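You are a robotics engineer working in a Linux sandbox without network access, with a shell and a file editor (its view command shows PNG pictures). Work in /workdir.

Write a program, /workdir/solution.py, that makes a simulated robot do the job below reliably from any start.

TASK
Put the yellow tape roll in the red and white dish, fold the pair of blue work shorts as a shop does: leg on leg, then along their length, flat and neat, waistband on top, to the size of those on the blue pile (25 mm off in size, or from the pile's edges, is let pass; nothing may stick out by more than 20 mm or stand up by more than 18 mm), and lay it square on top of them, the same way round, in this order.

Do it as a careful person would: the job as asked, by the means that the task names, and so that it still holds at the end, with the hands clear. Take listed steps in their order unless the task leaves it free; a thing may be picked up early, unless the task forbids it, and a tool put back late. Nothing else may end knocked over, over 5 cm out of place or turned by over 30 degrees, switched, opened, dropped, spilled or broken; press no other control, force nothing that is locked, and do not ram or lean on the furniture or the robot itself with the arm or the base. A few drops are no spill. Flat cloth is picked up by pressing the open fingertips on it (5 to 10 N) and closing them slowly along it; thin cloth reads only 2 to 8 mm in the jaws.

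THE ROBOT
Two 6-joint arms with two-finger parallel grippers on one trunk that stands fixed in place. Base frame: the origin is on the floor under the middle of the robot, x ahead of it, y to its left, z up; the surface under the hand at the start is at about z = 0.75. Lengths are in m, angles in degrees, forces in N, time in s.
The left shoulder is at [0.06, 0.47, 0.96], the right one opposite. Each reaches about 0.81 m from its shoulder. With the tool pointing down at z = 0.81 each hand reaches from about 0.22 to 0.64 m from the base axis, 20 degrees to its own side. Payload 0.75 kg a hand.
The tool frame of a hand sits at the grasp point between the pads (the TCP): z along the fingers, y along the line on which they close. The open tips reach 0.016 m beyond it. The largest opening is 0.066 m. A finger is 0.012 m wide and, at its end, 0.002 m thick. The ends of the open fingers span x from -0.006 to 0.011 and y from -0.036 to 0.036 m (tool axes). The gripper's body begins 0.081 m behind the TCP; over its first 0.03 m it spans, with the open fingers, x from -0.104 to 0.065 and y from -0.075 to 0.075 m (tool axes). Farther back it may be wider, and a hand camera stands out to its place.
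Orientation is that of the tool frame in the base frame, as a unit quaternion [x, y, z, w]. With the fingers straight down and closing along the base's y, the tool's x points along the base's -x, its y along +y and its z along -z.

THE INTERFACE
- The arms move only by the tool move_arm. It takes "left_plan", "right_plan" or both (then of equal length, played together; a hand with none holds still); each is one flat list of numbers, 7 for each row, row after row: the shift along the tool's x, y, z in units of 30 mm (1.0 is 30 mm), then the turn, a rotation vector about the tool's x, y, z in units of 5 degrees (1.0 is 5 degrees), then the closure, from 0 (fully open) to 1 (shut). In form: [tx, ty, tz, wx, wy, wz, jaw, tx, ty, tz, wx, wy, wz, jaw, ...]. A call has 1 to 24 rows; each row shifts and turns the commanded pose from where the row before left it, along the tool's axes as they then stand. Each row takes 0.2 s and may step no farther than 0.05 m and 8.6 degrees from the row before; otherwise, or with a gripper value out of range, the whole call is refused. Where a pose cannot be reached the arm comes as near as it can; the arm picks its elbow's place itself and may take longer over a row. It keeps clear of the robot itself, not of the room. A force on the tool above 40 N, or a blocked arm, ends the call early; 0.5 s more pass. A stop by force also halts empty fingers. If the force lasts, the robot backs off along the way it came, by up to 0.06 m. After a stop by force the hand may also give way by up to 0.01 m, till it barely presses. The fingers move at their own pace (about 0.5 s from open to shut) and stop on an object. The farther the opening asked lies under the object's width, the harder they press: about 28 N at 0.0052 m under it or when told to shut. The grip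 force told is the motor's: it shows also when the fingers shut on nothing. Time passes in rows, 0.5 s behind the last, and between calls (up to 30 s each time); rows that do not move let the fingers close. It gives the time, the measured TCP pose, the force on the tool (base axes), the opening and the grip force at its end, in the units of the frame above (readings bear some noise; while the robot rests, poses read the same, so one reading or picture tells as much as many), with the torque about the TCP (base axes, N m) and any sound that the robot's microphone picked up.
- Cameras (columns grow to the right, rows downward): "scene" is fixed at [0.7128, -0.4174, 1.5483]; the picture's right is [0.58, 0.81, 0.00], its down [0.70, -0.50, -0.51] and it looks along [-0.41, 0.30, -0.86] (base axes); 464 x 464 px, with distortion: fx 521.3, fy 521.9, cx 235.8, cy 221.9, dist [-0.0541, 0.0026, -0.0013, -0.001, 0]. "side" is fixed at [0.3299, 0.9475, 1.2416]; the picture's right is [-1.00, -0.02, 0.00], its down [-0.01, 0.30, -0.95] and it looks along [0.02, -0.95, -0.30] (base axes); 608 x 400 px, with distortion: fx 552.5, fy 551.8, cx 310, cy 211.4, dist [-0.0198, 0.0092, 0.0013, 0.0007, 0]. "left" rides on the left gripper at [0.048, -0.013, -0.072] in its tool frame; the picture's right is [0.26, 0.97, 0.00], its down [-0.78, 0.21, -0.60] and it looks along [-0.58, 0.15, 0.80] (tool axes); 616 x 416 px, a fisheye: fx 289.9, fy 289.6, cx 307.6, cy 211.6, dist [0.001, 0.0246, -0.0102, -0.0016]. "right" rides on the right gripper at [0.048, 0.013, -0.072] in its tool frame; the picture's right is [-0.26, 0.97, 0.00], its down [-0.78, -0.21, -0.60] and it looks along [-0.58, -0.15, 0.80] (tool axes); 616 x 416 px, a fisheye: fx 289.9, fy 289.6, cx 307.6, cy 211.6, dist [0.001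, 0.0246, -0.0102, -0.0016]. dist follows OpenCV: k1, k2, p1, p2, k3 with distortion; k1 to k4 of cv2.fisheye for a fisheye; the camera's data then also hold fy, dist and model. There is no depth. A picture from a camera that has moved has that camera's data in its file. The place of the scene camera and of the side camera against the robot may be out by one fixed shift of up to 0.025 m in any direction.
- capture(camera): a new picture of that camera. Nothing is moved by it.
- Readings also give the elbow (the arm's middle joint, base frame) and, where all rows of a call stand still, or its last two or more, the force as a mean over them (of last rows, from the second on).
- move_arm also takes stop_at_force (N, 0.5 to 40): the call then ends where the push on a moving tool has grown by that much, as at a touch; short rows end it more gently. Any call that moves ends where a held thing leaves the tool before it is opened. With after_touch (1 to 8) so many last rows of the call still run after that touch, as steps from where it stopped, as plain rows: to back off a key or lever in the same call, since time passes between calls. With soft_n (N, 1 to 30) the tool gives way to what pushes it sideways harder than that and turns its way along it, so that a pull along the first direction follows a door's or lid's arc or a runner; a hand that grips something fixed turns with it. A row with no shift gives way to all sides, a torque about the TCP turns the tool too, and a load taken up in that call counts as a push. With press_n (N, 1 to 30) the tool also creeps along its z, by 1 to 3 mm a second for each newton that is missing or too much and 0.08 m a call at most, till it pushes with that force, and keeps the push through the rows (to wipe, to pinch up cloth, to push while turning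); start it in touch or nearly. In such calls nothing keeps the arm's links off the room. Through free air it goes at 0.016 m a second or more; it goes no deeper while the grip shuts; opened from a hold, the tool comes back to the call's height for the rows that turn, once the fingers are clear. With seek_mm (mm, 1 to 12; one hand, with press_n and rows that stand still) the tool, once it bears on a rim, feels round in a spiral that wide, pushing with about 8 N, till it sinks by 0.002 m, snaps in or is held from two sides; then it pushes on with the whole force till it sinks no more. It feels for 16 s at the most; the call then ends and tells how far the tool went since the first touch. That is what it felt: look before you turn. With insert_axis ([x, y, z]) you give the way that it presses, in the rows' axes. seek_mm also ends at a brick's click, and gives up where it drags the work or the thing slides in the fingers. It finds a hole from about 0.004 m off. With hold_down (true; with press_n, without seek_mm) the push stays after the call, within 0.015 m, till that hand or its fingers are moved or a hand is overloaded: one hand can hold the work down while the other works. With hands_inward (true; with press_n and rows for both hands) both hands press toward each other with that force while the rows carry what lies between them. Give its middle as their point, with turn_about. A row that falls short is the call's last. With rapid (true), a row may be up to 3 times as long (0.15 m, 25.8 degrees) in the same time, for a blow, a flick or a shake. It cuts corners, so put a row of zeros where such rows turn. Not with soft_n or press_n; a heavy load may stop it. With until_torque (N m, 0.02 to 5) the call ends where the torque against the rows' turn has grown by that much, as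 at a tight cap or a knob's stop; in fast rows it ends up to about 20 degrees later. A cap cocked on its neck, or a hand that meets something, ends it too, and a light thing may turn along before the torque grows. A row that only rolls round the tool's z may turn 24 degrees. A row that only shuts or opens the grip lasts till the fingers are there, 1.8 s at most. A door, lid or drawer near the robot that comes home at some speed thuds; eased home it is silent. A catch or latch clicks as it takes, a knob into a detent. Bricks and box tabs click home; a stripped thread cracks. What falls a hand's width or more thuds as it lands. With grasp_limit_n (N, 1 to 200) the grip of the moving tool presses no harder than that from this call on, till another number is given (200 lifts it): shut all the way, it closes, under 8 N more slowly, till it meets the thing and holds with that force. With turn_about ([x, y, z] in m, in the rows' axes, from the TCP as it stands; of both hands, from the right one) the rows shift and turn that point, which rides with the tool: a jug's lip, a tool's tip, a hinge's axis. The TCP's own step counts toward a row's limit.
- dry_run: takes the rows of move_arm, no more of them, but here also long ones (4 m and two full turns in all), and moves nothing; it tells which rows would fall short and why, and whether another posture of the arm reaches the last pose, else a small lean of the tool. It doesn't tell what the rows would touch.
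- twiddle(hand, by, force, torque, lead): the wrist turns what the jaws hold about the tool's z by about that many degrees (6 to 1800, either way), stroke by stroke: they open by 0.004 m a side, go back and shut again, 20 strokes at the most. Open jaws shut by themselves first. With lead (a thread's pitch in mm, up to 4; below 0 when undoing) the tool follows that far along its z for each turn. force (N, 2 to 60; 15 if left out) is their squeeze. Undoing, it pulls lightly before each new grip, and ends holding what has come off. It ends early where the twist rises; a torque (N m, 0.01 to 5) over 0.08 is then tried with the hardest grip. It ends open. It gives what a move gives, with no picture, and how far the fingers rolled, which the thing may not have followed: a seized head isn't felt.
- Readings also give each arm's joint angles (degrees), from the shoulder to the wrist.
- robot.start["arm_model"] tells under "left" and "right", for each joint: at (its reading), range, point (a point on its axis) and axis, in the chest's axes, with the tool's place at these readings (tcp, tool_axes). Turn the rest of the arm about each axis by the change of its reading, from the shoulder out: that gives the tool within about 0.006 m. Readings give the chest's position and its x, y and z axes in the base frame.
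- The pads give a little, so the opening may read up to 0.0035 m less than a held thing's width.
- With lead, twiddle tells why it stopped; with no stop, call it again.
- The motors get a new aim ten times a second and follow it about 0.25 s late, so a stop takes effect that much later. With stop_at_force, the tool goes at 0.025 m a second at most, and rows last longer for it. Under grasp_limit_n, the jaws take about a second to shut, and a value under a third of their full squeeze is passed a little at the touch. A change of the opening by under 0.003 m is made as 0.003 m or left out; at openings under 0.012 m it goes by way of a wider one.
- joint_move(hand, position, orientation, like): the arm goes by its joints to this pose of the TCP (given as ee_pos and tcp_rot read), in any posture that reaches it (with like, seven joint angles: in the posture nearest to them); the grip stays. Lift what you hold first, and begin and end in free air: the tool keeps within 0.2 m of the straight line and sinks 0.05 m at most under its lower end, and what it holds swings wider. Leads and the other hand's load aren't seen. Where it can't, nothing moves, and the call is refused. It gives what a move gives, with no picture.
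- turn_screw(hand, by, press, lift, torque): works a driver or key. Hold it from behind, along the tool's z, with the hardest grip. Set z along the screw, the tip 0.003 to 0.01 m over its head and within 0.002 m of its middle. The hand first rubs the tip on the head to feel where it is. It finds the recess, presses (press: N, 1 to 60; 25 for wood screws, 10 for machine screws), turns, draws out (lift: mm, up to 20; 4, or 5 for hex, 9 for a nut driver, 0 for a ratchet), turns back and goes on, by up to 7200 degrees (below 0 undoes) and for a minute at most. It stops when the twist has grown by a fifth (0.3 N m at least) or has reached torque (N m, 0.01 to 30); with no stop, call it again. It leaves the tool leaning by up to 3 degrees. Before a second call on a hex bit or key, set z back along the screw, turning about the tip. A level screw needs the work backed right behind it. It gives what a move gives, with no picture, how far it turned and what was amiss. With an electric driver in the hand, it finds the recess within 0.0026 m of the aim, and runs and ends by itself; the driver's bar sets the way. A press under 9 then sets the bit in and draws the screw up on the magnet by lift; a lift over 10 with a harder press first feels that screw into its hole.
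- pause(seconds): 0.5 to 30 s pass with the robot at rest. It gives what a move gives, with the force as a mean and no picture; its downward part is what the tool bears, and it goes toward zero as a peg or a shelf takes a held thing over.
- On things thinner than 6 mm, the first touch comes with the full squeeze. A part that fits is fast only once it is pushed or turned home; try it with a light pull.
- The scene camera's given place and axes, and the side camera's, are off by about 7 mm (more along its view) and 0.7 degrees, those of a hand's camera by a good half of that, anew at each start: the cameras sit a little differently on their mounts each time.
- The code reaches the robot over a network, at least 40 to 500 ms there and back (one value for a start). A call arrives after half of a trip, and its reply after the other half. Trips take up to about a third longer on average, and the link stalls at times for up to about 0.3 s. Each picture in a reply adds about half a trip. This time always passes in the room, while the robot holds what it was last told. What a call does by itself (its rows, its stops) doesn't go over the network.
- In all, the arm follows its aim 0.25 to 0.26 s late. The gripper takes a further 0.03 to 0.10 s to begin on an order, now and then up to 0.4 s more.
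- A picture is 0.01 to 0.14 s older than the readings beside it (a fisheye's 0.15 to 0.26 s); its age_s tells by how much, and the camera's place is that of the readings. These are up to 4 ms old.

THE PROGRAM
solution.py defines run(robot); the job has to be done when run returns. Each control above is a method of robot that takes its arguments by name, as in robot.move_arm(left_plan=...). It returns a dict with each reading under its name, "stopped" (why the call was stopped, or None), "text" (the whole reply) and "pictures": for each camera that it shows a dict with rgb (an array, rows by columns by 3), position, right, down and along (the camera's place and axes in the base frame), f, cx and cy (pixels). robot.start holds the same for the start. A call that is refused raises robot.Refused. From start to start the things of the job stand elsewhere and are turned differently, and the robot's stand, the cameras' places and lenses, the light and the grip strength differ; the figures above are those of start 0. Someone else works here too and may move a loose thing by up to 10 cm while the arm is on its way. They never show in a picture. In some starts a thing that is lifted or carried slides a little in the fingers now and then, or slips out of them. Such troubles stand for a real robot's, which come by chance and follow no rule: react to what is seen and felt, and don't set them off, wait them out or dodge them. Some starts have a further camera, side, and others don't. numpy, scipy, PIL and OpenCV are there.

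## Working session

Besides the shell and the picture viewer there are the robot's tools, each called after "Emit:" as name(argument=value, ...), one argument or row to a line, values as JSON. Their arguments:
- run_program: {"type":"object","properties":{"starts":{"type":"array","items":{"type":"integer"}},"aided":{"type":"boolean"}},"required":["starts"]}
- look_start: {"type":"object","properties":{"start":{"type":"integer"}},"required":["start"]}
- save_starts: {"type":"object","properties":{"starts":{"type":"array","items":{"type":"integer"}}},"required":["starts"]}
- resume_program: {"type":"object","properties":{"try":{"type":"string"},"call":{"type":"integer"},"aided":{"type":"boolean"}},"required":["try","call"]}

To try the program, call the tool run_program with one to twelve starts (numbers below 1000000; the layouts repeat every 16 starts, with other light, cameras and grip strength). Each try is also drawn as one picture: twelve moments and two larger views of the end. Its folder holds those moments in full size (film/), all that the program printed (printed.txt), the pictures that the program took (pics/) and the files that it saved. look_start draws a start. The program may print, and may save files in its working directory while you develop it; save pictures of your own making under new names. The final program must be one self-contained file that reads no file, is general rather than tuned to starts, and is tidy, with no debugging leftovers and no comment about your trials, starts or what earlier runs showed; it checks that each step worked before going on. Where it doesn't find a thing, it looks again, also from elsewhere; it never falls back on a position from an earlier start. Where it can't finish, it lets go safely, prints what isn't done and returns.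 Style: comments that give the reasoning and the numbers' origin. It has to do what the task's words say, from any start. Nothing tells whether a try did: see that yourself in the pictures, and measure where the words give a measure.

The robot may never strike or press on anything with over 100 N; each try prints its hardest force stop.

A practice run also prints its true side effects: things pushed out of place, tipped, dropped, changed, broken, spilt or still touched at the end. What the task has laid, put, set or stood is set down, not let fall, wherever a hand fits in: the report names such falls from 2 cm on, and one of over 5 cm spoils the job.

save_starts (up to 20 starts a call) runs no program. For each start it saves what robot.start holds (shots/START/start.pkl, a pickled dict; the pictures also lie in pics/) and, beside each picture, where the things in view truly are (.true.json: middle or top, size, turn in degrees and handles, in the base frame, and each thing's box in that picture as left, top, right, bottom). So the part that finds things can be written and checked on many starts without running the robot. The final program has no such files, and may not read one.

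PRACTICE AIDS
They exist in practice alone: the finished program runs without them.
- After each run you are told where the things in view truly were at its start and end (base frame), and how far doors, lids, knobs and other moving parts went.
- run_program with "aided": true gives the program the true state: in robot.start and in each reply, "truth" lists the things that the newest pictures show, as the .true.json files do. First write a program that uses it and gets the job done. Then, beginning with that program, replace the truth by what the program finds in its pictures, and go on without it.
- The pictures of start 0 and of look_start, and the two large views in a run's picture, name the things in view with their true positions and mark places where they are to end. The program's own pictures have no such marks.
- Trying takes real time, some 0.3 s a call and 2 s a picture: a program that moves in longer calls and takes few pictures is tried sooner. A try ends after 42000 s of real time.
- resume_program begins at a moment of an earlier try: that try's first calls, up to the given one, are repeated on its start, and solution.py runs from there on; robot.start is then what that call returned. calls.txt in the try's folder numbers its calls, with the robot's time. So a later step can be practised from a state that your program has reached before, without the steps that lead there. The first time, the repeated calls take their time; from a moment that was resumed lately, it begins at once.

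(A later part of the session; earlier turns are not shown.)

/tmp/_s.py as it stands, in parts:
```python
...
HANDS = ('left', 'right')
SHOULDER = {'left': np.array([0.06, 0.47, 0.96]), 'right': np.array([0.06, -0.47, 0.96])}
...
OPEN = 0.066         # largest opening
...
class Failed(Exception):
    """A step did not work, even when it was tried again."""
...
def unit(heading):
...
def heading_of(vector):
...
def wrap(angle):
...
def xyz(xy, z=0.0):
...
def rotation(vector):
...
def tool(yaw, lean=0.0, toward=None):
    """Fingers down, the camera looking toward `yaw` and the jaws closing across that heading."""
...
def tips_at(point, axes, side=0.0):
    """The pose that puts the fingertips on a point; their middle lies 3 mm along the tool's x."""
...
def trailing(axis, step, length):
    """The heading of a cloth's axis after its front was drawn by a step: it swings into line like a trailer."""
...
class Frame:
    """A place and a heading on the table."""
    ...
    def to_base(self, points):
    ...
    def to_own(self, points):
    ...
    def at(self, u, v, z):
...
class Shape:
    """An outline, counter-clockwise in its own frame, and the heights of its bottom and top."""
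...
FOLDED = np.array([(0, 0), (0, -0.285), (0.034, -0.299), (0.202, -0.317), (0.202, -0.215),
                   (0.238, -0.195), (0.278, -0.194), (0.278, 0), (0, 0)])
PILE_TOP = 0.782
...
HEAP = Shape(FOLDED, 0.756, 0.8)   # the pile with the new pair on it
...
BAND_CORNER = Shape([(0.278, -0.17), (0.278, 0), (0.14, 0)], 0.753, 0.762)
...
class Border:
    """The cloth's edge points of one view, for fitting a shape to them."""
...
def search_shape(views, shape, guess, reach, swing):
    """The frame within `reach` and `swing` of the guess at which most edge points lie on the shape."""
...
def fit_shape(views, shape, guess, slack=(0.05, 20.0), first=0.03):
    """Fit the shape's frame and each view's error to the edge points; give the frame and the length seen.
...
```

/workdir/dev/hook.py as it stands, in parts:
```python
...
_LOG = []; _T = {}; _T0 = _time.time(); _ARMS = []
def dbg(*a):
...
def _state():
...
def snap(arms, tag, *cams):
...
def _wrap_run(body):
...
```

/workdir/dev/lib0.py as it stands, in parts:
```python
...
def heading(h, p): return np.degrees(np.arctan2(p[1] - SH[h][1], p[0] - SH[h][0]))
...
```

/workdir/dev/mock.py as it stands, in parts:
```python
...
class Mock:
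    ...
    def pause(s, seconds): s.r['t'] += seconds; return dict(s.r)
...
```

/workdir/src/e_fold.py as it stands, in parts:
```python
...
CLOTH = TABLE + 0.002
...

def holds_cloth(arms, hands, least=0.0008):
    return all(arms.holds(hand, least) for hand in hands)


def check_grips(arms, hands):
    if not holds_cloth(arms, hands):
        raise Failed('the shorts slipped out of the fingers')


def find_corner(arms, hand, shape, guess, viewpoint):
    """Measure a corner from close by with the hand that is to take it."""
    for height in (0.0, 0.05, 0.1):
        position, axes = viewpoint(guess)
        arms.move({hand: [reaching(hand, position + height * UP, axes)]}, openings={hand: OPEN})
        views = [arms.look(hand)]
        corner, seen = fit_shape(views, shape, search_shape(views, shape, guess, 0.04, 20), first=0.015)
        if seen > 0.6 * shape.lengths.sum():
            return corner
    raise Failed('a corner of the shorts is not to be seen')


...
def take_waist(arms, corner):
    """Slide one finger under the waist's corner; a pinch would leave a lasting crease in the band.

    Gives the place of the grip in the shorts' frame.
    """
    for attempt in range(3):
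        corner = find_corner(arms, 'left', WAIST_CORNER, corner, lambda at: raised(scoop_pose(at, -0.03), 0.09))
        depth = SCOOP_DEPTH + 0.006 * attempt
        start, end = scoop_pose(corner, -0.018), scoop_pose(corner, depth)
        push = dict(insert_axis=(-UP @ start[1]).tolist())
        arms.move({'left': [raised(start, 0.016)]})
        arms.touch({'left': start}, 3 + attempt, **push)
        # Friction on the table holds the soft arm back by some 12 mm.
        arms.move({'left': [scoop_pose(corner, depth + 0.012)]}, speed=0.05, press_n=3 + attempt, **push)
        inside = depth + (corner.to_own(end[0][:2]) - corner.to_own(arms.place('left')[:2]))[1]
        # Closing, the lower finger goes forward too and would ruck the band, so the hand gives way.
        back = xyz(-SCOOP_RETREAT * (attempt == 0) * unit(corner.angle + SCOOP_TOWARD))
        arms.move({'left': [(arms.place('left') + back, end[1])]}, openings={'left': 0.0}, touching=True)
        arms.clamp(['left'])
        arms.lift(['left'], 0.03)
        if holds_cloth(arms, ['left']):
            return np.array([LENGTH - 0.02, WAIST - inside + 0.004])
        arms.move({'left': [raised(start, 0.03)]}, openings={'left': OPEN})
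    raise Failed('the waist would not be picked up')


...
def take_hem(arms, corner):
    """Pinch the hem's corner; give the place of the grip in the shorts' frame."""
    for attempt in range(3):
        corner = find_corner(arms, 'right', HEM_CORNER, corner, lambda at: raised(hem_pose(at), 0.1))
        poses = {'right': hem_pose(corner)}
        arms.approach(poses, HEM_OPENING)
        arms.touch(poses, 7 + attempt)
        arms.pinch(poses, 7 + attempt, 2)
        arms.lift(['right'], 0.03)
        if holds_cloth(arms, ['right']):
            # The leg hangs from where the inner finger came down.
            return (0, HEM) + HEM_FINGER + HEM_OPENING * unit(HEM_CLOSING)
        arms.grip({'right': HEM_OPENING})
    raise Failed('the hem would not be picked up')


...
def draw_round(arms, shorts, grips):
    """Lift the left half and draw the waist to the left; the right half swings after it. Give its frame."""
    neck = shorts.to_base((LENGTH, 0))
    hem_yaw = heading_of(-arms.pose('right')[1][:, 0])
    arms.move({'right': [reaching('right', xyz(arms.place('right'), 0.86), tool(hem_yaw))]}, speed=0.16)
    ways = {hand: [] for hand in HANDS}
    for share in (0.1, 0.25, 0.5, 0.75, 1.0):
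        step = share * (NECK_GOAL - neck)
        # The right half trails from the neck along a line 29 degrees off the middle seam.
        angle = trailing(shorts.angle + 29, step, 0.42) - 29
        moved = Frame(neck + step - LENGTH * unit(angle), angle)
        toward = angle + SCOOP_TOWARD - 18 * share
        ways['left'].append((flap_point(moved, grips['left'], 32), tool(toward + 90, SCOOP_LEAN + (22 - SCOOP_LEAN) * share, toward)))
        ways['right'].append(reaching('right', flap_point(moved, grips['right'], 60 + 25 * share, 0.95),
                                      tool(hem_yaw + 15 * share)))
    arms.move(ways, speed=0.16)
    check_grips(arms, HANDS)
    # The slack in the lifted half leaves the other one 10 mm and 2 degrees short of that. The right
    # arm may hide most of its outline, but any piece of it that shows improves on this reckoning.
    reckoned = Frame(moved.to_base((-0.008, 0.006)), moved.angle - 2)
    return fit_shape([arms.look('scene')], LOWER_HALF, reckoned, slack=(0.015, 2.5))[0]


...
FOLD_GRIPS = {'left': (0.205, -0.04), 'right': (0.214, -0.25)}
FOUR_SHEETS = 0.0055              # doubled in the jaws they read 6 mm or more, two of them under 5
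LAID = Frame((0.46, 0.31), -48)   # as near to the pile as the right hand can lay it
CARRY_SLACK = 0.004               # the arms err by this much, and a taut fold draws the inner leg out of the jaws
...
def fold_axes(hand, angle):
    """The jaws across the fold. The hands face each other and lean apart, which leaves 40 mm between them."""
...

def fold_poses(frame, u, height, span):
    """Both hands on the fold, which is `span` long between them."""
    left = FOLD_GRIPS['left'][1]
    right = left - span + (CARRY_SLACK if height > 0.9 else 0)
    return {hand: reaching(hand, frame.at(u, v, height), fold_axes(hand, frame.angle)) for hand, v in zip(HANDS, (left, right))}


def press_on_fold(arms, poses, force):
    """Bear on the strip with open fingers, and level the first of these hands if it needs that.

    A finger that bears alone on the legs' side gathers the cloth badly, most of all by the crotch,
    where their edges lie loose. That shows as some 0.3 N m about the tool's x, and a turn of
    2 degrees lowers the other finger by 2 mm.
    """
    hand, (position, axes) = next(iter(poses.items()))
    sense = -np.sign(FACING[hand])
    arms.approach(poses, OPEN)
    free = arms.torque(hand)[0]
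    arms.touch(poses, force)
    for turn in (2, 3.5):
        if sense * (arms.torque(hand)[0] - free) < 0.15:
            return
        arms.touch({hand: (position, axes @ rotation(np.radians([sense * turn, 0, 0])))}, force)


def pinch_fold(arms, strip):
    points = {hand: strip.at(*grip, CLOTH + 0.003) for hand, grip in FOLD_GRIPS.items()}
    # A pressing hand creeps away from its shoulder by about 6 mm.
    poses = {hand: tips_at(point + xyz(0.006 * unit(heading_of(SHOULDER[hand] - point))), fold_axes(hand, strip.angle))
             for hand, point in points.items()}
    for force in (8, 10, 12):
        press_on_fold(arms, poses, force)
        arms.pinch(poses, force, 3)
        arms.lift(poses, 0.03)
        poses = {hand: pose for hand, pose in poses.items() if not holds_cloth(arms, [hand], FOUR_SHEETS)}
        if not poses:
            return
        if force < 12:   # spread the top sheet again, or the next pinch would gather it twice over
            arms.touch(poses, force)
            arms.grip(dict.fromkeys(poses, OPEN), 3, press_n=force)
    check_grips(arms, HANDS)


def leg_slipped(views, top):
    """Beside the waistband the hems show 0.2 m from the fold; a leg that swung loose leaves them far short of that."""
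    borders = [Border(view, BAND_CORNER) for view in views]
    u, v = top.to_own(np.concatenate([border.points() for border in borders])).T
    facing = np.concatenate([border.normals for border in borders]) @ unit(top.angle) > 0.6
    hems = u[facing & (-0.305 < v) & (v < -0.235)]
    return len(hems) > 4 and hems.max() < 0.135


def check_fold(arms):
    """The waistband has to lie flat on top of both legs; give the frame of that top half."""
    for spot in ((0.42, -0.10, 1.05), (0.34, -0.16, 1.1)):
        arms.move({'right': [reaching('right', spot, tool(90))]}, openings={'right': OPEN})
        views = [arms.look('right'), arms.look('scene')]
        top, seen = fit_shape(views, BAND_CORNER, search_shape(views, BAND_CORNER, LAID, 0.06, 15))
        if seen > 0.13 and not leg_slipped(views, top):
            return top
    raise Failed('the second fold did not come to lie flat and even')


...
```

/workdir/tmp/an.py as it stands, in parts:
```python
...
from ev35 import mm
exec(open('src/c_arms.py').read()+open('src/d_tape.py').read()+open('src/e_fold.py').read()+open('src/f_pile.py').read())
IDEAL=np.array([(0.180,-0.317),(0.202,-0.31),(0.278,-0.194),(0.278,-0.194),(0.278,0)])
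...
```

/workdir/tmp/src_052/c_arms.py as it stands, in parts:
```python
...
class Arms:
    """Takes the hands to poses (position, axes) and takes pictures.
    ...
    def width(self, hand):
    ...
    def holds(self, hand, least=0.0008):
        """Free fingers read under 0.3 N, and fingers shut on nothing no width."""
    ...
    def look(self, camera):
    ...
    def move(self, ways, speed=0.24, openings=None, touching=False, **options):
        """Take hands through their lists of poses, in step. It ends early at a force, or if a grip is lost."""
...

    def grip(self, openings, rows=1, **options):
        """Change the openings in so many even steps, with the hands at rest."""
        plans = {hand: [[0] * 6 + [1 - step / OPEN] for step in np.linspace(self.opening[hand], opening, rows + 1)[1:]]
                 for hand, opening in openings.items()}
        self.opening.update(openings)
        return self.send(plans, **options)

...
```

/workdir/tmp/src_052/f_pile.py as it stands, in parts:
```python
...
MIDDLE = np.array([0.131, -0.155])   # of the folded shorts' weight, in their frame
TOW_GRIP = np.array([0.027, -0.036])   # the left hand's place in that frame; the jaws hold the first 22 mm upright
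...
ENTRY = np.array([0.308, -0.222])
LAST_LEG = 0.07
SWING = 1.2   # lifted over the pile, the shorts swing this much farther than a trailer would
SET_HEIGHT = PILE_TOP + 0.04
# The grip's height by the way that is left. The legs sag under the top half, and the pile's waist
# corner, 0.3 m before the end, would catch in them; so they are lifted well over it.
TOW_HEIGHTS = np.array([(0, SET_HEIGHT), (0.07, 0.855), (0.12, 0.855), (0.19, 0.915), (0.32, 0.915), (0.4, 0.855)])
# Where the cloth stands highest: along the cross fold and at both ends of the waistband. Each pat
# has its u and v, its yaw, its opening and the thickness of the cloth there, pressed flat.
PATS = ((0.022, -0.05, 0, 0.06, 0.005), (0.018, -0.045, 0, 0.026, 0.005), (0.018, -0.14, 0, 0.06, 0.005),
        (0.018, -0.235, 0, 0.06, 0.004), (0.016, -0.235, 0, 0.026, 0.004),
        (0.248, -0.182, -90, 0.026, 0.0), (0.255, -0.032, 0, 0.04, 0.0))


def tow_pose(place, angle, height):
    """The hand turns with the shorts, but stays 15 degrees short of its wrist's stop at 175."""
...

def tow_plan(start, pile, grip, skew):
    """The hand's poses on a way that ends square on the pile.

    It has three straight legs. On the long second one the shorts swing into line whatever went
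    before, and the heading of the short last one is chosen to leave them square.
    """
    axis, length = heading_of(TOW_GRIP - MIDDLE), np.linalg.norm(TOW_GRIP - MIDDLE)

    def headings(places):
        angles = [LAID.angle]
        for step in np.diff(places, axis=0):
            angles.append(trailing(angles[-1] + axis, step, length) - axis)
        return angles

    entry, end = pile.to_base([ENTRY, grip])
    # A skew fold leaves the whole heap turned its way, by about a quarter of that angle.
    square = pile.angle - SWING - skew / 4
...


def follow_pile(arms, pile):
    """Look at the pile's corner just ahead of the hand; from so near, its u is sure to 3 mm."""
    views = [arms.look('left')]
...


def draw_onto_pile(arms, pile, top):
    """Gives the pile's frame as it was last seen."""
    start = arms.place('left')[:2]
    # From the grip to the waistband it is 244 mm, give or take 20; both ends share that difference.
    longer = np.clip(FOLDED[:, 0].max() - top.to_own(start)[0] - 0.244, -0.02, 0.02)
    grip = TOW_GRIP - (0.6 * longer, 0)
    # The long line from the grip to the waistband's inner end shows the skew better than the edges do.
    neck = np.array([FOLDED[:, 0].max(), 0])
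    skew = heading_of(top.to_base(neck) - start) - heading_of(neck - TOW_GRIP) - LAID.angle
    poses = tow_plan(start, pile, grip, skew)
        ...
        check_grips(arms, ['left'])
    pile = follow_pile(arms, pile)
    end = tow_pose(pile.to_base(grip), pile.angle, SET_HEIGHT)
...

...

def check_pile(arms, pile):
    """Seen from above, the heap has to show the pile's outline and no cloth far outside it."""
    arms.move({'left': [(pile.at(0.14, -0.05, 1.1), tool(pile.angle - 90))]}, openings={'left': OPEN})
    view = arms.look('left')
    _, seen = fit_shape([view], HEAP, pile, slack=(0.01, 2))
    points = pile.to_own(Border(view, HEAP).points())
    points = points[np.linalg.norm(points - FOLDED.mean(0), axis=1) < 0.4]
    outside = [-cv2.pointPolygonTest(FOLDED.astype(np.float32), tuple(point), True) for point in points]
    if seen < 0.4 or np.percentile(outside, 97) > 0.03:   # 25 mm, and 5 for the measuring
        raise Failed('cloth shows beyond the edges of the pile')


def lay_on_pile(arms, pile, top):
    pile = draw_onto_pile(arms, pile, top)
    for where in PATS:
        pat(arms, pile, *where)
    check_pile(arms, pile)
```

```bash
cd /workdir; python3 - <<'E'
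import re
def sub(path,old,new):
    s=open(path).read(); assert s.count(old)==1,(path,old[:50],s.count(old)); open(path,'w').write(s.replace(old,new))
def between(path,a,b,new):
    s=open(path).read(); i=s.index(a); j=s.index(b,i) if b else len(s); open(path,'w').write(s[:i]+new+s[j:])
E_='src/e_fold.py'; F='src/f_pile.py'
sub(E_,"""FOUR_SHEETS = 0.0055              # doubled in the jaws they read 6 mm or more, two of them under 5
""","""PRESS_TILT = {'left': 0, 'right': -3}   # about the tool's x; so far out, pressing tips the right hand the other way
ONE_LEG = 0.004                   # doubled in the jaws, a leg's two sheets read up to this
BOTH_LEGS = 0.0055                # and all four sheets 6 to 8 mm
PLEATED = 0.0081                  # any wider, the outer leg lies in two pleats that shut the inner one out
""")
sub(E_,"""def fold_poses(frame""","""def tilted(axes, angle):
    return axes @ rotation(np.radians([angle, 0, 0]))


def fold_poses(frame""")
sub(E_,"(position, axes @ rotation(np.radians([sense * turn, 0, 0])))","(position, tilted(axes, sense * turn))")
between(E_,"def pinch_fold(","    for force in (8, 10, 12):",'''def holds_both_legs(arms, hand):
    """By the middle seam the legs are joined, so pleats in the left hand do no harm."""
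    return arms.holds(hand, BOTH_LEGS) and (hand == 'left' or arms.width(hand) < PLEATED)


def pinch_fold(arms, strip):
    points = {hand: strip.at(*grip, CLOTH + 0.003) for hand, grip in FOLD_GRIPS.items()}
    # A pressing hand creeps away from its shoulder by about 6 mm.
    poses = {hand: tips_at(point + xyz(0.006 * unit(heading_of(SHOULDER[hand] - point))),
                           tilted(fold_axes(hand, strip.angle), PRESS_TILT[hand]))
             for hand, point in points.items()}
''')
sub(E_,"if not holds_cloth(arms, [hand], FOUR_SHEETS)}","if not holds_both_legs(arms, hand)}")
between(E_,"def leg_slipped(","def check_fold","")
sub(E_,"""        if seen > 0.13 and not leg_slipped(views, top):
""","""        # From the left hand the band's inner end lies 8 degrees off u; a leg that swung loose turns it far more.
        skew = heading_of(top.to_base(BAND_CORNER.corners[1]) - arms.place('left')[:2]) - LAID.angle - 8
        if seen > 0.13 and abs(skew) < 13:
""")
sub(E_,"""    check_grips(arms, HANDS)
    arms.grip({'right': 0.033})
""","""    check_grips(arms, HANDS)
    if not arms.holds('right', ONE_LEG):
        raise Failed('the inner leg slipped out of the fingers')
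    arms.grip({'right': 0.033})
""")
between(E_,"def holds_cloth(","def find_corner",'''def check_grips(arms, hands):
    if not all(arms.holds(hand) for hand in hands):
        raise Failed('the shorts slipped out of the fingers')


''')
sub(E_,"if holds_cloth(arms, ['left']):","if arms.holds('left'):")
sub(E_,"if holds_cloth(arms, ['right']):","if arms.holds('right'):")

between(F,"SWING = 1.2","# Where the cloth stands highest",'''SET_HEIGHT = PILE_TOP + 0.04
# The halts over the pile, each with the way that is left and the grip's height. The legs sag under
# the top half, and the pile's waist corner would catch in them; so they are lifted well over it.
FIRST_HALTS = ((0.305, 0.915), (0.26, 0.915), (0.22, 0.915))
LAST_HALTS = ((0.19, 0.915), (0.155, 0.885), (0.12, 0.855), (LAST_LEG, 0.855), (0.025, 0.834))
# The waistband's edge as it lies to the hand at the last of the first halts. Hanging from there, the
# top half is turned by 16 degrees; of any more or less, a good half stays when it is let down.
TOWED_BAND = Shape([(0.19, -0.145), (0.19, 0.05)], 0.753, 0.762)
BAND_TURN, STAYING_SHARE = 16, 0.55
''')
between(F,"def tow_plan(","def follow_pile",'''def swung(angle, way):
    """The shorts' heading after they were drawn along a way of straight legs."""
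    axis, length = heading_of(TOW_GRIP - MIDDLE), np.linalg.norm(TOW_GRIP - MIDDLE)
    for step in np.diff(way, axis=0):
        angle = wrap(trailing(angle + axis, step, length) - axis)
    return angle


def tow_to_entry(arms, pile):
    """Lift the corner and draw it up to the pile; give the hand's place with the shorts' heading."""
    way = np.linspace(arms.place('left')[:2], pile.to_base(ENTRY), 7)
    heights = np.interp(np.linalg.norm(way - way[-1], axis=1), (0, 0.06), (0.9, 0.855))
    arms.move({'left': [tow_pose(place, swung(LAID.angle, [way[0], place]), height)
                        for place, height in zip(way, heights)]}, speed=0.15)
    check_grips(arms, ['left'])
    return Frame(way[-1], swung(LAID.angle, way))


def tow_over_pile(arms, towed, end, square, halts):
    """Go on through these halts of a way to `end` whose last leg leaves the shorts at the heading `square`.

    It goes slowly and in steps, so that cloth which snags slips off before it drags the top pair along.
    """
    knees = [end - LAST_LEG * unit(square + heading) for heading in np.arange(100, 175, 0.5)]
    knee = min(knees, key=lambda knee: abs(swung(towed.angle, [towed.origin, knee, end]) - square))
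    corners = np.array([end, knee, towed.origin])
    distances = (0, LAST_LEG, LAST_LEG + np.linalg.norm(towed.origin - knee))
    for to_go, height in halts:
        place = np.array([np.interp(to_go, distances, coordinates) for coordinates in corners.T])
        towed = Frame(place, swung(towed.angle, [towed.origin, place]))
        arms.move({'left': [tow_pose(place, towed.angle, height)]}, speed=0.05)
        arms.rest()
        check_grips(arms, ['left'])
    return towed


def band_askew(arms, towed):
    """By how much the waistband is turned from where the reckoning has it; 0 if it isn't clearly seen."""
    views, expected = [arms.look('left')], Frame(towed.origin, towed.angle + BAND_TURN)
    band, seen = fit_shape(views, TOWED_BAND, search_shape(views, TOWED_BAND, expected, 0.05, 20), (0.02, 10), 0.015)
    return np.clip(band.angle - expected.angle, -10, 10) if seen > 0.11 else 0.0


''')
between(F,"    start = arms.place('left')[:2]\n","    pile = follow_pile",'''    # From the grip to the waistband it is 244 mm, give or take 20; both ends share that difference.
    longer = np.clip(FOLDED[:, 0].max() - top.to_own(arms.place('left')[:2])[0] - 0.244, -0.02, 0.02)
    grip = TOW_GRIP - (0.6 * longer, 0)
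    towed = tow_over_pile(arms, tow_to_entry(arms, pile), pile.to_base(grip), pile.angle, FIRST_HALTS)
    tow_over_pile(arms, towed, pile.to_base(grip), pile.angle - STAYING_SHARE * band_askew(arms, towed), LAST_HALTS)
''')
between(F,"def check_pile(","def lay_on_pile",'''def check_pile(arms, pile):
    """Seen from above, the heap has to show the pile's outline and no cloth far outside it.

    Cloth that hangs down a far side is hidden behind the heap, so it is looked at from two sides.
    """
    for u, v, yaw in ((0.14, -0.05, -90), (0.22, -0.26, 120)):
        arms.move({'left': [(pile.at(u, v, 1.1), tool(pile.angle + yaw))]}, openings={'left': OPEN})
        view = arms.look('left')
        _, seen = fit_shape([view], HEAP, pile, slack=(0.01, 2))
        points = pile.to_own(Border(view, HEAP).points())
        points = points[np.linalg.norm(points - FOLDED.mean(0), axis=1) < 0.4]
        outside = [-cv2.pointPolygonTest(FOLDED.astype(np.float32), tuple(point), True) for point in points]
        if seen < 0.4 or np.percentile(outside, 97) > 0.03:   # 25 mm, and 5 for the measuring
            raise Failed('cloth shows beyond the edges of the pile')


''')
sub('src/c_arms.py',"    def grip(self, openings","""    def rest(self):
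        self.reading = self.robot.pause(seconds=0.5)

    def grip(self, openings""")
E
grep -n "holds_cloth\|FOUR_SHEETS\|TOW_HEIGHTS\|SWING" src/*.py; cat > dev/g13.py <<'E'

_move = Arms.move
def _caller(n=2):
    f = _inspect.currentframe()
    for _ in range(n): f = f.f_back
    return f
def _new_move(self, ways, speed=0.24, **k):
    f = _caller(); name = f.f_code.co_name
    _move(self, ways, speed, **k)
    if name == 'carry': snap(self, 'carry', 'scene')
    if name == 'lift' and f.f_back.f_code.co_name == 'pinch_fold': snap(self, 'pinched', 'right', 'scene')
_new_move.__code__ = _new_move.__code__.replace(co_name='move')
Arms.move = _new_move
Arms.rest = lambda self: snap(self, 'tow', 'left')
_pf, _lp, _ba = pinch_fold, lay_on_pile, band_askew
def pinch_fold(arms, strip):
    _LOG.append(('strip', dict(origin=strip.origin, angle=strip.angle, _n=arms.robot.n, _state=_state()))); _pf(arms, strip)
def lay_on_pile(arms, pile, top):
    _LOG.append(('frames', dict(pile=(pile.origin, pile.angle), top=(top.origin, top.angle), _n=arms.robot.n, _state=_state()))); _lp(arms, pile, top)
def band_askew(arms, towed):
    a = _ba(arms, towed); dbg('askew %.1f' % a); _LOG.append(('askew', dict(a=a, towed=(towed.origin, towed.angle)))); return a
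_run = run
def _body(robot):
    _run(robot); snap(_ARMS[-1], 'end', 'left')
run = _wrap_run(_body)
E
grep -n "pause" dev/mock.py; dev/build.sh dev/g13.py; rm -f /tmp/mock/dbg.txt; python3 dev/mock.py 0 7 14 2>&1 | tail -40; grep -n "tow_\|askew\|check_pile\|Trace" /tmp/mock/dbg.txt | cut -c1-170 | head -40
```

```text
58:    def pause(s, seconds): s.r['t'] += seconds; return dict(s.r)
Not done: laying them square on the pile. Reason: cloth shows beyond the edges of the pile.
0 191s; Not done: laying them square on the pile. Reason: cloth shows beyond the edges of the pile.
7 191s; Not done: laying them square on the pile. Reason: cloth shows beyond the edges of the pile.
14 192s; 
approach:680 hands starts [0, 7, 14] e.g. 0.05
touch:670 hands starts [0, 7, 14] e.g. 0.046
touch:671 hands starts [0, 7, 14] e.g. 0.049
touch:671 left platform starts [0, 7, 14] e.g. [0.271 0.072 0.77 ]
touch:674 left platform starts [0, 7, 14] e.g. [0.271 0.072 0.77 ]
touch:674 hands starts [0, 7, 14] e.g. 0.049
pinch_fold:1080 left platform starts [0, 7, 14] e.g. [0.271 0.072 0.77 ]
pinch_fold:1080 hands starts [0, 7, 14] e.g. 0.049
clamp:666 left platform starts [0, 7, 14] e.g. [0.271 0.072 0.77 ]
clamp:666 hands starts [0, 7, 14] e.g. 0.049
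lift:689 hands starts [0, 7, 14] e.g. 0.04
carry:1111 hands starts [0, 7, 14] e.g. 0.048
137:108 t=126.9(0) tow_to_entry:1169 move L n=14 p=[0.527 0.474 0.891] d=[-2  1 -9] F=[-1  2  0] w=0.0060 g=28  
138:109 t=128.8(0) tow_over_pile:1187 move L n=6 p=[0.484 0.494 0.925] d=[ 1  0 10] F=[-1  2  0] w=0.0060 g=28  
140:111 t=130.5(0) tow_over_pile:1187 move L n=5 p=[0.443 0.513 0.918] d=[0 0 3] F=[-1  2  0] w=0.0060 g=28  
142:113 t=132.2(0) tow_over_pile:1187 move L n=5 p=[0.407 0.53  0.916] d=[0 0 1] F=[-1  2  0] w=0.0060 g=28  
144:115 cap left band_askew:1195 corners [[0.223, 0.337, 0.756], [0.223, -0.297, 0.756], [0.703, -0.178, 0.757], [0.702, 0.214, 0.761]] top 0.768 neck [0.703, 0.02, 0.752
145:askew 0.0
146:116 t=133.7(0) tow_over_pile:1187 move L n=4 p=[0.379 0.542 0.915] d=[0 0 0] F=[-1  2  0] w=0.0060 g=28  
148:118 t=135.4(0) tow_over_pile:1187 move L n=5 p=[0.348 0.557 0.885] d=[0 0 0] F=[-1  2  0] w=0.0060 g=28  
150:120 t=137.1(0) tow_over_pile:1187 move L n=5 p=[0.316 0.571 0.854] d=[ 1  0 -1] F=[-1  2  0] w=0.0060 g=28  
152:122 t=139.0(0) tow_over_pile:1187 move L n=6 p=[0.27  0.592 0.854] d=[ 0  0 -1] F=[-1  2  0] w=0.0060 g=28  
154:124 t=140.9(0) tow_over_pile:1187 move L n=6 p=[0.241 0.627 0.826] d=[-3 -2 -8] F=[-1  2  0] w=0.0060 g=28  
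190:160 t=188.9(0) check_pile:1245 move L n=11 p=[0.353 0.638 1.102] d=[-2 -1  2] F=[-1  2  0] w=0.0660 g=0  
191:161 cap left check_pile:1246 corners [[0.223, 0.337, 0.756], [0.223, -0.297, 0.756], [0.703, -0.178, 0.757], [0.702, 0.214, 0.761]] top 0.768 neck [0.703, 0.02, 0.752
331:108 t=126.9(0) tow_to_entry:1169 move L n=14 p=[0.521 0.487 0.891] d=[-2  1 -9] F=[ 2 -4  1] w=0.0060 g=28  
332:109 t=128.8(0) tow_over_pile:1187 move L n=6 p=[0.477 0.509 0.925] d=[ 1  0 10] F=[ 2 -4  1] w=0.0060 g=28  
334:111 t=130.5(0) tow_over_pile:1187 move L n=5 p=[0.436 0.527 0.918] d=[0 0 3] F=[ 2 -4  1] w=0.0060 g=28  
336:113 t=132.2(0) tow_over_pile:1187 move L n=5 p=[0.4   0.544 0.916] d=[0 0 1] F=[ 2 -4  1] w=0.0060 g=28  
338:115 cap left band_askew:1195 corners [[0.223, 0.337, 0.756], [0.223, -0.297, 0.756], [0.703, -0.178, 0.757], [0.702, 0.214, 0.761]] top 0.768 neck [0.703, 0.02, 0.752
339:askew 0.0
340:116 t=133.7(0) tow_over_pile:1187 move L n=4 p=[0.372 0.557 0.915] d=[0 0 0] F=[ 2 -4  1] w=0.0060 g=28  
342:118 t=135.4(0) tow_over_pile:1187 move L n=5 p=[0.341 0.572 0.885] d=[0 0 0] F=[ 2 -4  1] w=0.0060 g=28  
344:120 t=137.1(0) tow_over_pile:1187 move L n=5 p=[0.309 0.587 0.855] d=[1 0 0] F=[ 2 -4  1] w=0.0060 g=28  
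346:122 t=139.0(0) tow_over_pile:1187 move L n=6 p=[0.264 0.608 0.854] d=[ 0  0 -1] F=[ 2 -4  1] w=0.0060 g=28  
348:124 t=140.9(1) tow_over_pile:1187 move L n=6 p=[0.237 0.644 0.826] d=[-3 -2 -8] F=[ 2 -4  1] w=0.0060 g=28  
384:160 t=189.1(1) check_pile:1245 move L n=11 p=[0.35  0.654 1.102] d=[-2 -1  2] F=[ 2 -4  1] w=0.0660 g=0  
385:161 cap left check_pile:1246 corners [[0.223, 0.337, 0.756], [0.223, -0.297, 0.756], [0.703, -0.178, 0.757], [0.702, 0.214, 0.761]] top 0.768 neck [0.703, 0.02, 0.752
525:108 t=127.9(1) tow_to_entry:1169 move L n=14 p=[0.543 0.462 0.89 ] d=[ -2   1 -10] F=[ 0 -1  0] w=0.0060 g=28  
526:109 t=129.8(1) tow_over_pile:1187 move L n=6 p=[0.503 0.481 0.926] d=[ 1  0 11] F=[ 0 -1  0] w=0.0060 g=28  
528:111 t=131.5(1) tow_over_pile:1187 move L n=5 p=[0.461 0.499 0.919] d=[0 0 4] F=[ 0 -1  0] w=0.0060 g=28  
530:113 t=133.2(1) tow_over_pile:1187 move L n=5 p=[0.424 0.515 0.916] d=[0 0 1] F=[ 0 -1  0] w=0.0060 g=28  
532:115 cap left band_askew:1195 corners [[0.223, 0.337, 0.756], [0.223, -0.297, 0.756], [0.703, -0.178, 0.757], [0.702, 0.215, 0.761]] top 0.768 neck [0.703, 0.02, 0.752
533:askew 0.0
534:116 t=134.7(1) tow_over_pile:1187 move L n=4 p=[0.397 0.527 0.915] d=[0 0 0] F=[ 0 -1  0] w=0.0060 g=28  
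536:118 t=136.4(1) tow_over_pile:1187 move L n=5 p=[0.365 0.541 0.884] d=[ 0  0 -1] F=[ 0 -1  0] w=0.0060 g=28  
538:120 t=138.1(1) tow_over_pile:1187 move L n=5 p=[0.334 0.555 0.854] d=[ 1  0 -1] F=[ 0 -1  0] w=0.0060 g=28  
540:122 t=140.0(1) tow_over_pile:1187 move L n=6 p=[0.287 0.575 0.854] d=[ 0  0 -1] F=[ 0 -1  0] w=0.0060 g=28  
542:124 t=141.9(1) tow_over_pile:1187 move L n=6 p=[0.254 0.606 0.826] d=[-3 -2 -8] F=[ 0 -1  0] w=0.0060 g=28  
578:160 t=189.9(1) check_pile:1245 move L n=11 p=[0.363 0.62  1.102] d=[-3 -1  2] F=[ 0 -1  0] w=0.0660 g=0  
579:161 cap left check_pile:1246 corners [[0.223, 0.337, 0.756], [0.223, -0.297, 0.756], [0.703, -0.178, 0.757], [0.702, 0.215, 0.761]] top 0.768 neck [0.703, 0.02, 0.752
```

```bash
cd /workdir; ls; ls src dev tmp | head -120; wc -l src/*.py solution.py
```

```text
dev
pics
runs
shots
solution.py
src
start0
tmp
dev:
build.sh
cam.py
e1.py
e2.py
e3.py
e4.py
e5.py
e6.py
e7.py
e8.py
f1.py
f2.py
f3.py
f4.py
g1.py
g10.py
g11.py
g12.py
g13.py
g2.py
g3.py
g4.py
g5.py
g6.py
g7.py
g8.py
g9.py
hook.py
lib0.py
mkres.py
mock.py
off.py
res.py
t1.py
t2.py
var.sh
vis.py

src:
a_base.py
b_vision.py
c_arms.py
d_tape.py
e_fold.py
f_pile.py
g_run.py

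tmp:
a.png
an.py
an2.py
an3.py
an4.py
an5.pkl
an5.py
an6.py
ang.py
b.png
body.py
box.pkl
box.py
box2.py
c.png
cal.pkl
cal.py
cal2.py
cf.py
cf2.pkl
cf2.py
cf3.py
cf4.py
chk.py
col.py
col2.py
corner.py
cp.py
dist.py
dlat.py
drag.py
drag2.py
ev35.py
ev44.py
ev52.py
fin.py
fol.py
fp.py
gap.py
gr.py
heap.py
hemgap.py
hook1.py
l.txt
laid.py
layers.py
lg.sh
lh.py
lh2.py
lowg.py
lp.py
ls.py
m.png
m74.png
m78.png
m_left.png
m_scene.png
m_side.png
mont.py
ov.py
p.png
patch.py
pc.py
pilefit.py
piv.pkl
piv.py
pk.py
plan.py
pp.py
pw.py
pw2.py
   175 src/a_base.py
   277 src/b_vision.py
   236 src/c_arms.py
   138 src/d_tape.py
   293 src/e_fold.py
   134 src/f_pile.py
    33 src/g_run.py
  1391 solution.py
  2677 total
```

```bash
cd /workdir; cat src/f_pile.py; cat src/g_run.py; cat dev/g13.py
```

```text
# ---------------------------------------------------------------- onto the pile
# Only the left hand gets to the pile. Hanging from one hand the shorts would fall into pleats, so
# they are drawn there by their lifted corner and steered like a trailer.

MIDDLE = np.array([0.131, -0.155])   # of the folded shorts' weight, in their frame
TOW_GRIP = np.array([0.027, -0.036])   # the left hand's place in that frame; the jaws hold the first 22 mm upright
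# The hand comes in right over the pile's waist corner, so that this meets the cloth where it is lifted.
ENTRY = np.array([0.308, -0.222])
LAST_LEG = 0.07
SET_HEIGHT = PILE_TOP + 0.04
# The halts over the pile, each with the way that is left and the grip's height. The legs sag under
# the top half, and the pile's waist corner would catch in them; so they are lifted well over it.
FIRST_HALTS = ((0.305, 0.915), (0.26, 0.915), (0.22, 0.915))
LAST_HALTS = ((0.19, 0.915), (0.155, 0.885), (0.12, 0.855), (LAST_LEG, 0.855), (0.025, 0.834))
# The waistband's edge as it lies to the hand at the last of the first halts. Hanging from there, the
# top half is turned by 16 degrees; of any more or less, a good half stays when it is let down.
TOWED_BAND = Shape([(0.19, -0.145), (0.19, 0.05)], 0.753, 0.762)
BAND_TURN, STAYING_SHARE = 16, 0.55
# Where the cloth stands highest: along the cross fold and at both ends of the waistband. Each pat
# has its u and v, its yaw, its opening and the thickness of the cloth there, pressed flat.
PATS = ((0.022, -0.05, 0, 0.06, 0.005), (0.018, -0.045, 0, 0.026, 0.005), (0.018, -0.14, 0, 0.06, 0.005),
        (0.018, -0.235, 0, 0.06, 0.004), (0.016, -0.235, 0, 0.026, 0.004),
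        (0.248, -0.182, -90, 0.026, 0.0), (0.255, -0.032, 0, 0.04, 0.0))


def tow_pose(place, angle, height):
    """The hand turns with the shorts, but stays 15 degrees short of its wrist's stop at 175."""
    yaw = max(angle - 90, heading_of(place[:2] - SHOULDER['left'][:2]) - 160)
    return reaching('left', xyz(place, height), tool(yaw))


def swung(angle, way):
    """The shorts' heading after they were drawn along a way of straight legs."""
    axis, length = heading_of(TOW_GRIP - MIDDLE), np.linalg.norm(TOW_GRIP - MIDDLE)
    for step in np.diff(way, axis=0):
        angle = wrap(trailing(angle + axis, step, length) - axis)
    return angle


def tow_to_entry(arms, pile):
    """Lift the corner and draw it up to the pile; give the hand's place with the shorts' heading."""
    way = np.linspace(arms.place('left')[:2], pile.to_base(ENTRY), 7)
    heights = np.interp(np.linalg.norm(way - way[-1], axis=1), (0, 0.06), (0.9, 0.855))
    arms.move({'left': [tow_pose(place, swung(LAID.angle, [way[0], place]), height)
                        for place, height in zip(way, heights)]}, speed=0.15)
    check_grips(arms, ['left'])
    return Frame(way[-1], swung(LAID.angle, way))


def tow_over_pile(arms, towed, end, square, halts):
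    """Go on through these halts of a way to `end` whose last leg leaves the shorts at the heading `square`.

    It goes slowly and in steps, so that cloth which snags slips off before it drags the top pair along.
    """
    knees = [end - LAST_LEG * unit(square + heading) for heading in np.arange(100, 175, 0.5)]
    knee = min(knees, key=lambda knee: abs(swung(towed.angle, [towed.origin, knee, end]) - square))
    corners = np.array([end, knee, towed.origin])
    distances = (0, LAST_LEG, LAST_LEG + np.linalg.norm(towed.origin - knee))
    for to_go, height in halts:
        place = np.array([np.interp(to_go, distances, coordinates) for coordinates in corners.T])
        towed = Frame(place, swung(towed.angle, [towed.origin, place]))
        arms.move({'left': [tow_pose(place, towed.angle, height)]}, speed=0.05)
        arms.rest()
        check_grips(arms, ['left'])
    return towed


def band_askew(arms, towed):
    """By how much the waistband is turned from where the reckoning has it; 0 if it isn't clearly seen."""
    views, expected = [arms.look('left')], Frame(towed.origin, towed.angle + BAND_TURN)
    band, seen = fit_shape(views, TOWED_BAND, search_shape(views, TOWED_BAND, expected, 0.05, 20), (0.02, 10), 0.015)
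    return np.clip(band.angle - expected.angle, -10, 10) if seen > 0.11 else 0.0


def follow_pile(arms, pile):
    """Look at the pile's corner just ahead of the hand; from so near, its u is sure to 3 mm."""
    views = [arms.look('left')]
    corner, seen = fit_shape(views, PILE_CORNER, search_shape(views, PILE_CORNER, pile, 0.05, 4), (0.03, 2), 0.012)
    if seen < 0.12:
        return pile
    ahead = pile.to_own(corner.origin)[0]
    # More than the far look can err by means that the cloth has dragged the top pair. That turns
    # it too, so its middle has gone less far, and more along the hand's way, than its corner.
    dragged = max(0.0, -ahead - 0.008)
    return Frame(pile.to_base((0.8 * ahead, 0.5 * dragged)), pile.angle)


def draw_onto_pile(arms, pile, top):
    """Gives the pile's frame as it was last seen."""
    # From the grip to the waistband it is 244 mm, give or take 20; both ends share that difference.
    longer = np.clip(FOLDED[:, 0].max() - top.to_own(arms.place('left')[:2])[0] - 0.244, -0.02, 0.02)
    grip = TOW_GRIP - (0.6 * longer, 0)
    towed = tow_over_pile(arms, tow_to_entry(arms, pile), pile.to_base(grip), pile.angle, FIRST_HALTS)
    tow_over_pile(arms, towed, pile.to_base(grip), pile.angle - STAYING_SHARE * band_askew(arms, towed), LAST_HALTS)
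    pile = follow_pile(arms, pile)
    end = tow_pose(pile.to_base(grip), pile.angle, SET_HEIGHT)
    arms.move({'left': [end]}, speed=0.1)
    arms.settle({'left': end}, 0.003)
    arms.grip({'left': 0.033})
    arms.move({'left': [tow_pose(pile.to_base(grip + (back, 0)), pile.angle, SET_HEIGHT + rise)
                        for back, rise in ((-0.01, 0.045), (0.0, 0.065))]})
    return pile


def pat(arms, pile, u, v, yaw, opening, thickness):
    """Press the cloth down with both fingertips; stroking it would pull the layers apart."""
    pose = reaching('left', *tips_at(pile.at(u, v, PILE_TOP + thickness), tool(pile.angle + yaw)))
    arms.move({'left': [raised(pose, 0.06)]}, openings={'left': opening})
    arms.move({'left': [raised(pose, 0.02), pose]}, speed=0.08, touching=True)
    arms.grip({'left': opening}, 2)
    arms.move({'left': [raised(pose, 0.06)]})


def check_pile(arms, pile):
    """Seen from above, the heap has to show the pile's outline and no cloth far outside it.

    Cloth that hangs down a far side is hidden behind the heap, so it is looked at from two sides.
    """
    for u, v, yaw in ((0.14, -0.05, -90), (0.22, -0.26, 120)):
        arms.move({'left': [(pile.at(u, v, 1.1), tool(pile.angle + yaw))]}, openings={'left': OPEN})
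        view = arms.look('left')
        _, seen = fit_shape([view], HEAP, pile, slack=(0.01, 2))
        points = pile.to_own(Border(view, HEAP).points())
        points = points[np.linalg.norm(points - FOLDED.mean(0), axis=1) < 0.4]
        outside = [-cv2.pointPolygonTest(FOLDED.astype(np.float32), tuple(point), True) for point in points]
        if seen < 0.4 or np.percentile(outside, 97) > 0.03:   # 25 mm, and 5 for the measuring
            raise Failed('cloth shows beyond the edges of the pile')


def lay_on_pile(arms, pile, top):
    pile = draw_onto_pile(arms, pile, top)
    for where in PATS:
        pat(arms, pile, *where)
    check_pile(arms, pile)
# ---------------------------------------------------------------- the job

def let_go(arms):
    """Set down whatever is held and take the hands clear."""
    for hand in HANDS:
        if arms.holds(hand):
            low = reaching(hand, xyz(arms.place(hand), TAPE_GRIP + TIP), arms.pose(hand)[1])
            arms.move({hand: [low]}, touching=True, stop_at_force=15)
            arms.grip({hand: 0.033})
    for hand in HANDS:
        arms.lift([hand], max(0.0, 0.95 - arms.place(hand)[2]))


def run(robot):
    arms = Arms(robot)
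    to_do = ['putting the tape roll in the dish', 'folding the shorts leg on leg',
             'folding them along their length', 'laying them square on the pile']
    try:
        survey(arms, PILE_VIEW[0], (0.38, -0.36, 1.1))
        put_tape_in_dish(arms)
        to_do.pop(0)
        shorts = fold_leg_on_leg(arms, survey(arms, (0.4, 0.22, 1.1), (0.4, -0.22, 1.1)))
        pile = find_pile(arms)
        strip = find_strip(arms, shorts)
        to_do.pop(0)
        top = fold_along_length(arms, strip)
        to_do.pop(0)
        lay_on_pile(arms, pile, top)
    except (Failed, robot.Refused) as trouble:
        print(f'Not done: {"; ".join(to_do)}. Reason: {trouble}.')
        let_go(arms)
    else:
        print('The tape roll is in the dish and the shorts lie folded on the pile.')

_move = Arms.move
def _caller(n=2):
    f = _inspect.currentframe()
    for _ in range(n): f = f.f_back
    return f
def _new_move(self, ways, speed=0.24, **k):
    f = _caller(); name = f.f_code.co_name
    _move(self, ways, speed, **k)
    if name == 'carry': snap(self, 'carry', 'scene')
    if name == 'lift' and f.f_back.f_code.co_name == 'pinch_fold': snap(self, 'pinched', 'right', 'scene')
_new_move.__code__ = _new_move.__code__.replace(co_name='move')
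Arms.move = _new_move
Arms.rest = lambda self: snap(self, 'tow', 'left')
_pf, _lp, _ba = pinch_fold, lay_on_pile, band_askew
def pinch_fold(arms, strip):
    _LOG.append(('strip', dict(origin=strip.origin, angle=strip.angle, _n=arms.robot.n, _state=_state()))); _pf(arms, strip)
def lay_on_pile(arms, pile, top):
    _LOG.append(('frames', dict(pile=(pile.origin, pile.angle), top=(top.origin, top.angle), _n=arms.robot.n, _state=_state()))); _lp(arms, pile, top)
def band_askew(arms, towed):
    a = _ba(arms, towed); dbg('askew %.1f' % a); _LOG.append(('askew', dict(a=a, towed=(towed.origin, towed.angle)))); return a
_run = run
def _body(robot):
    _run(robot); snap(_ARMS[-1], 'end', 'left')
run = _wrap_run(_body)
```

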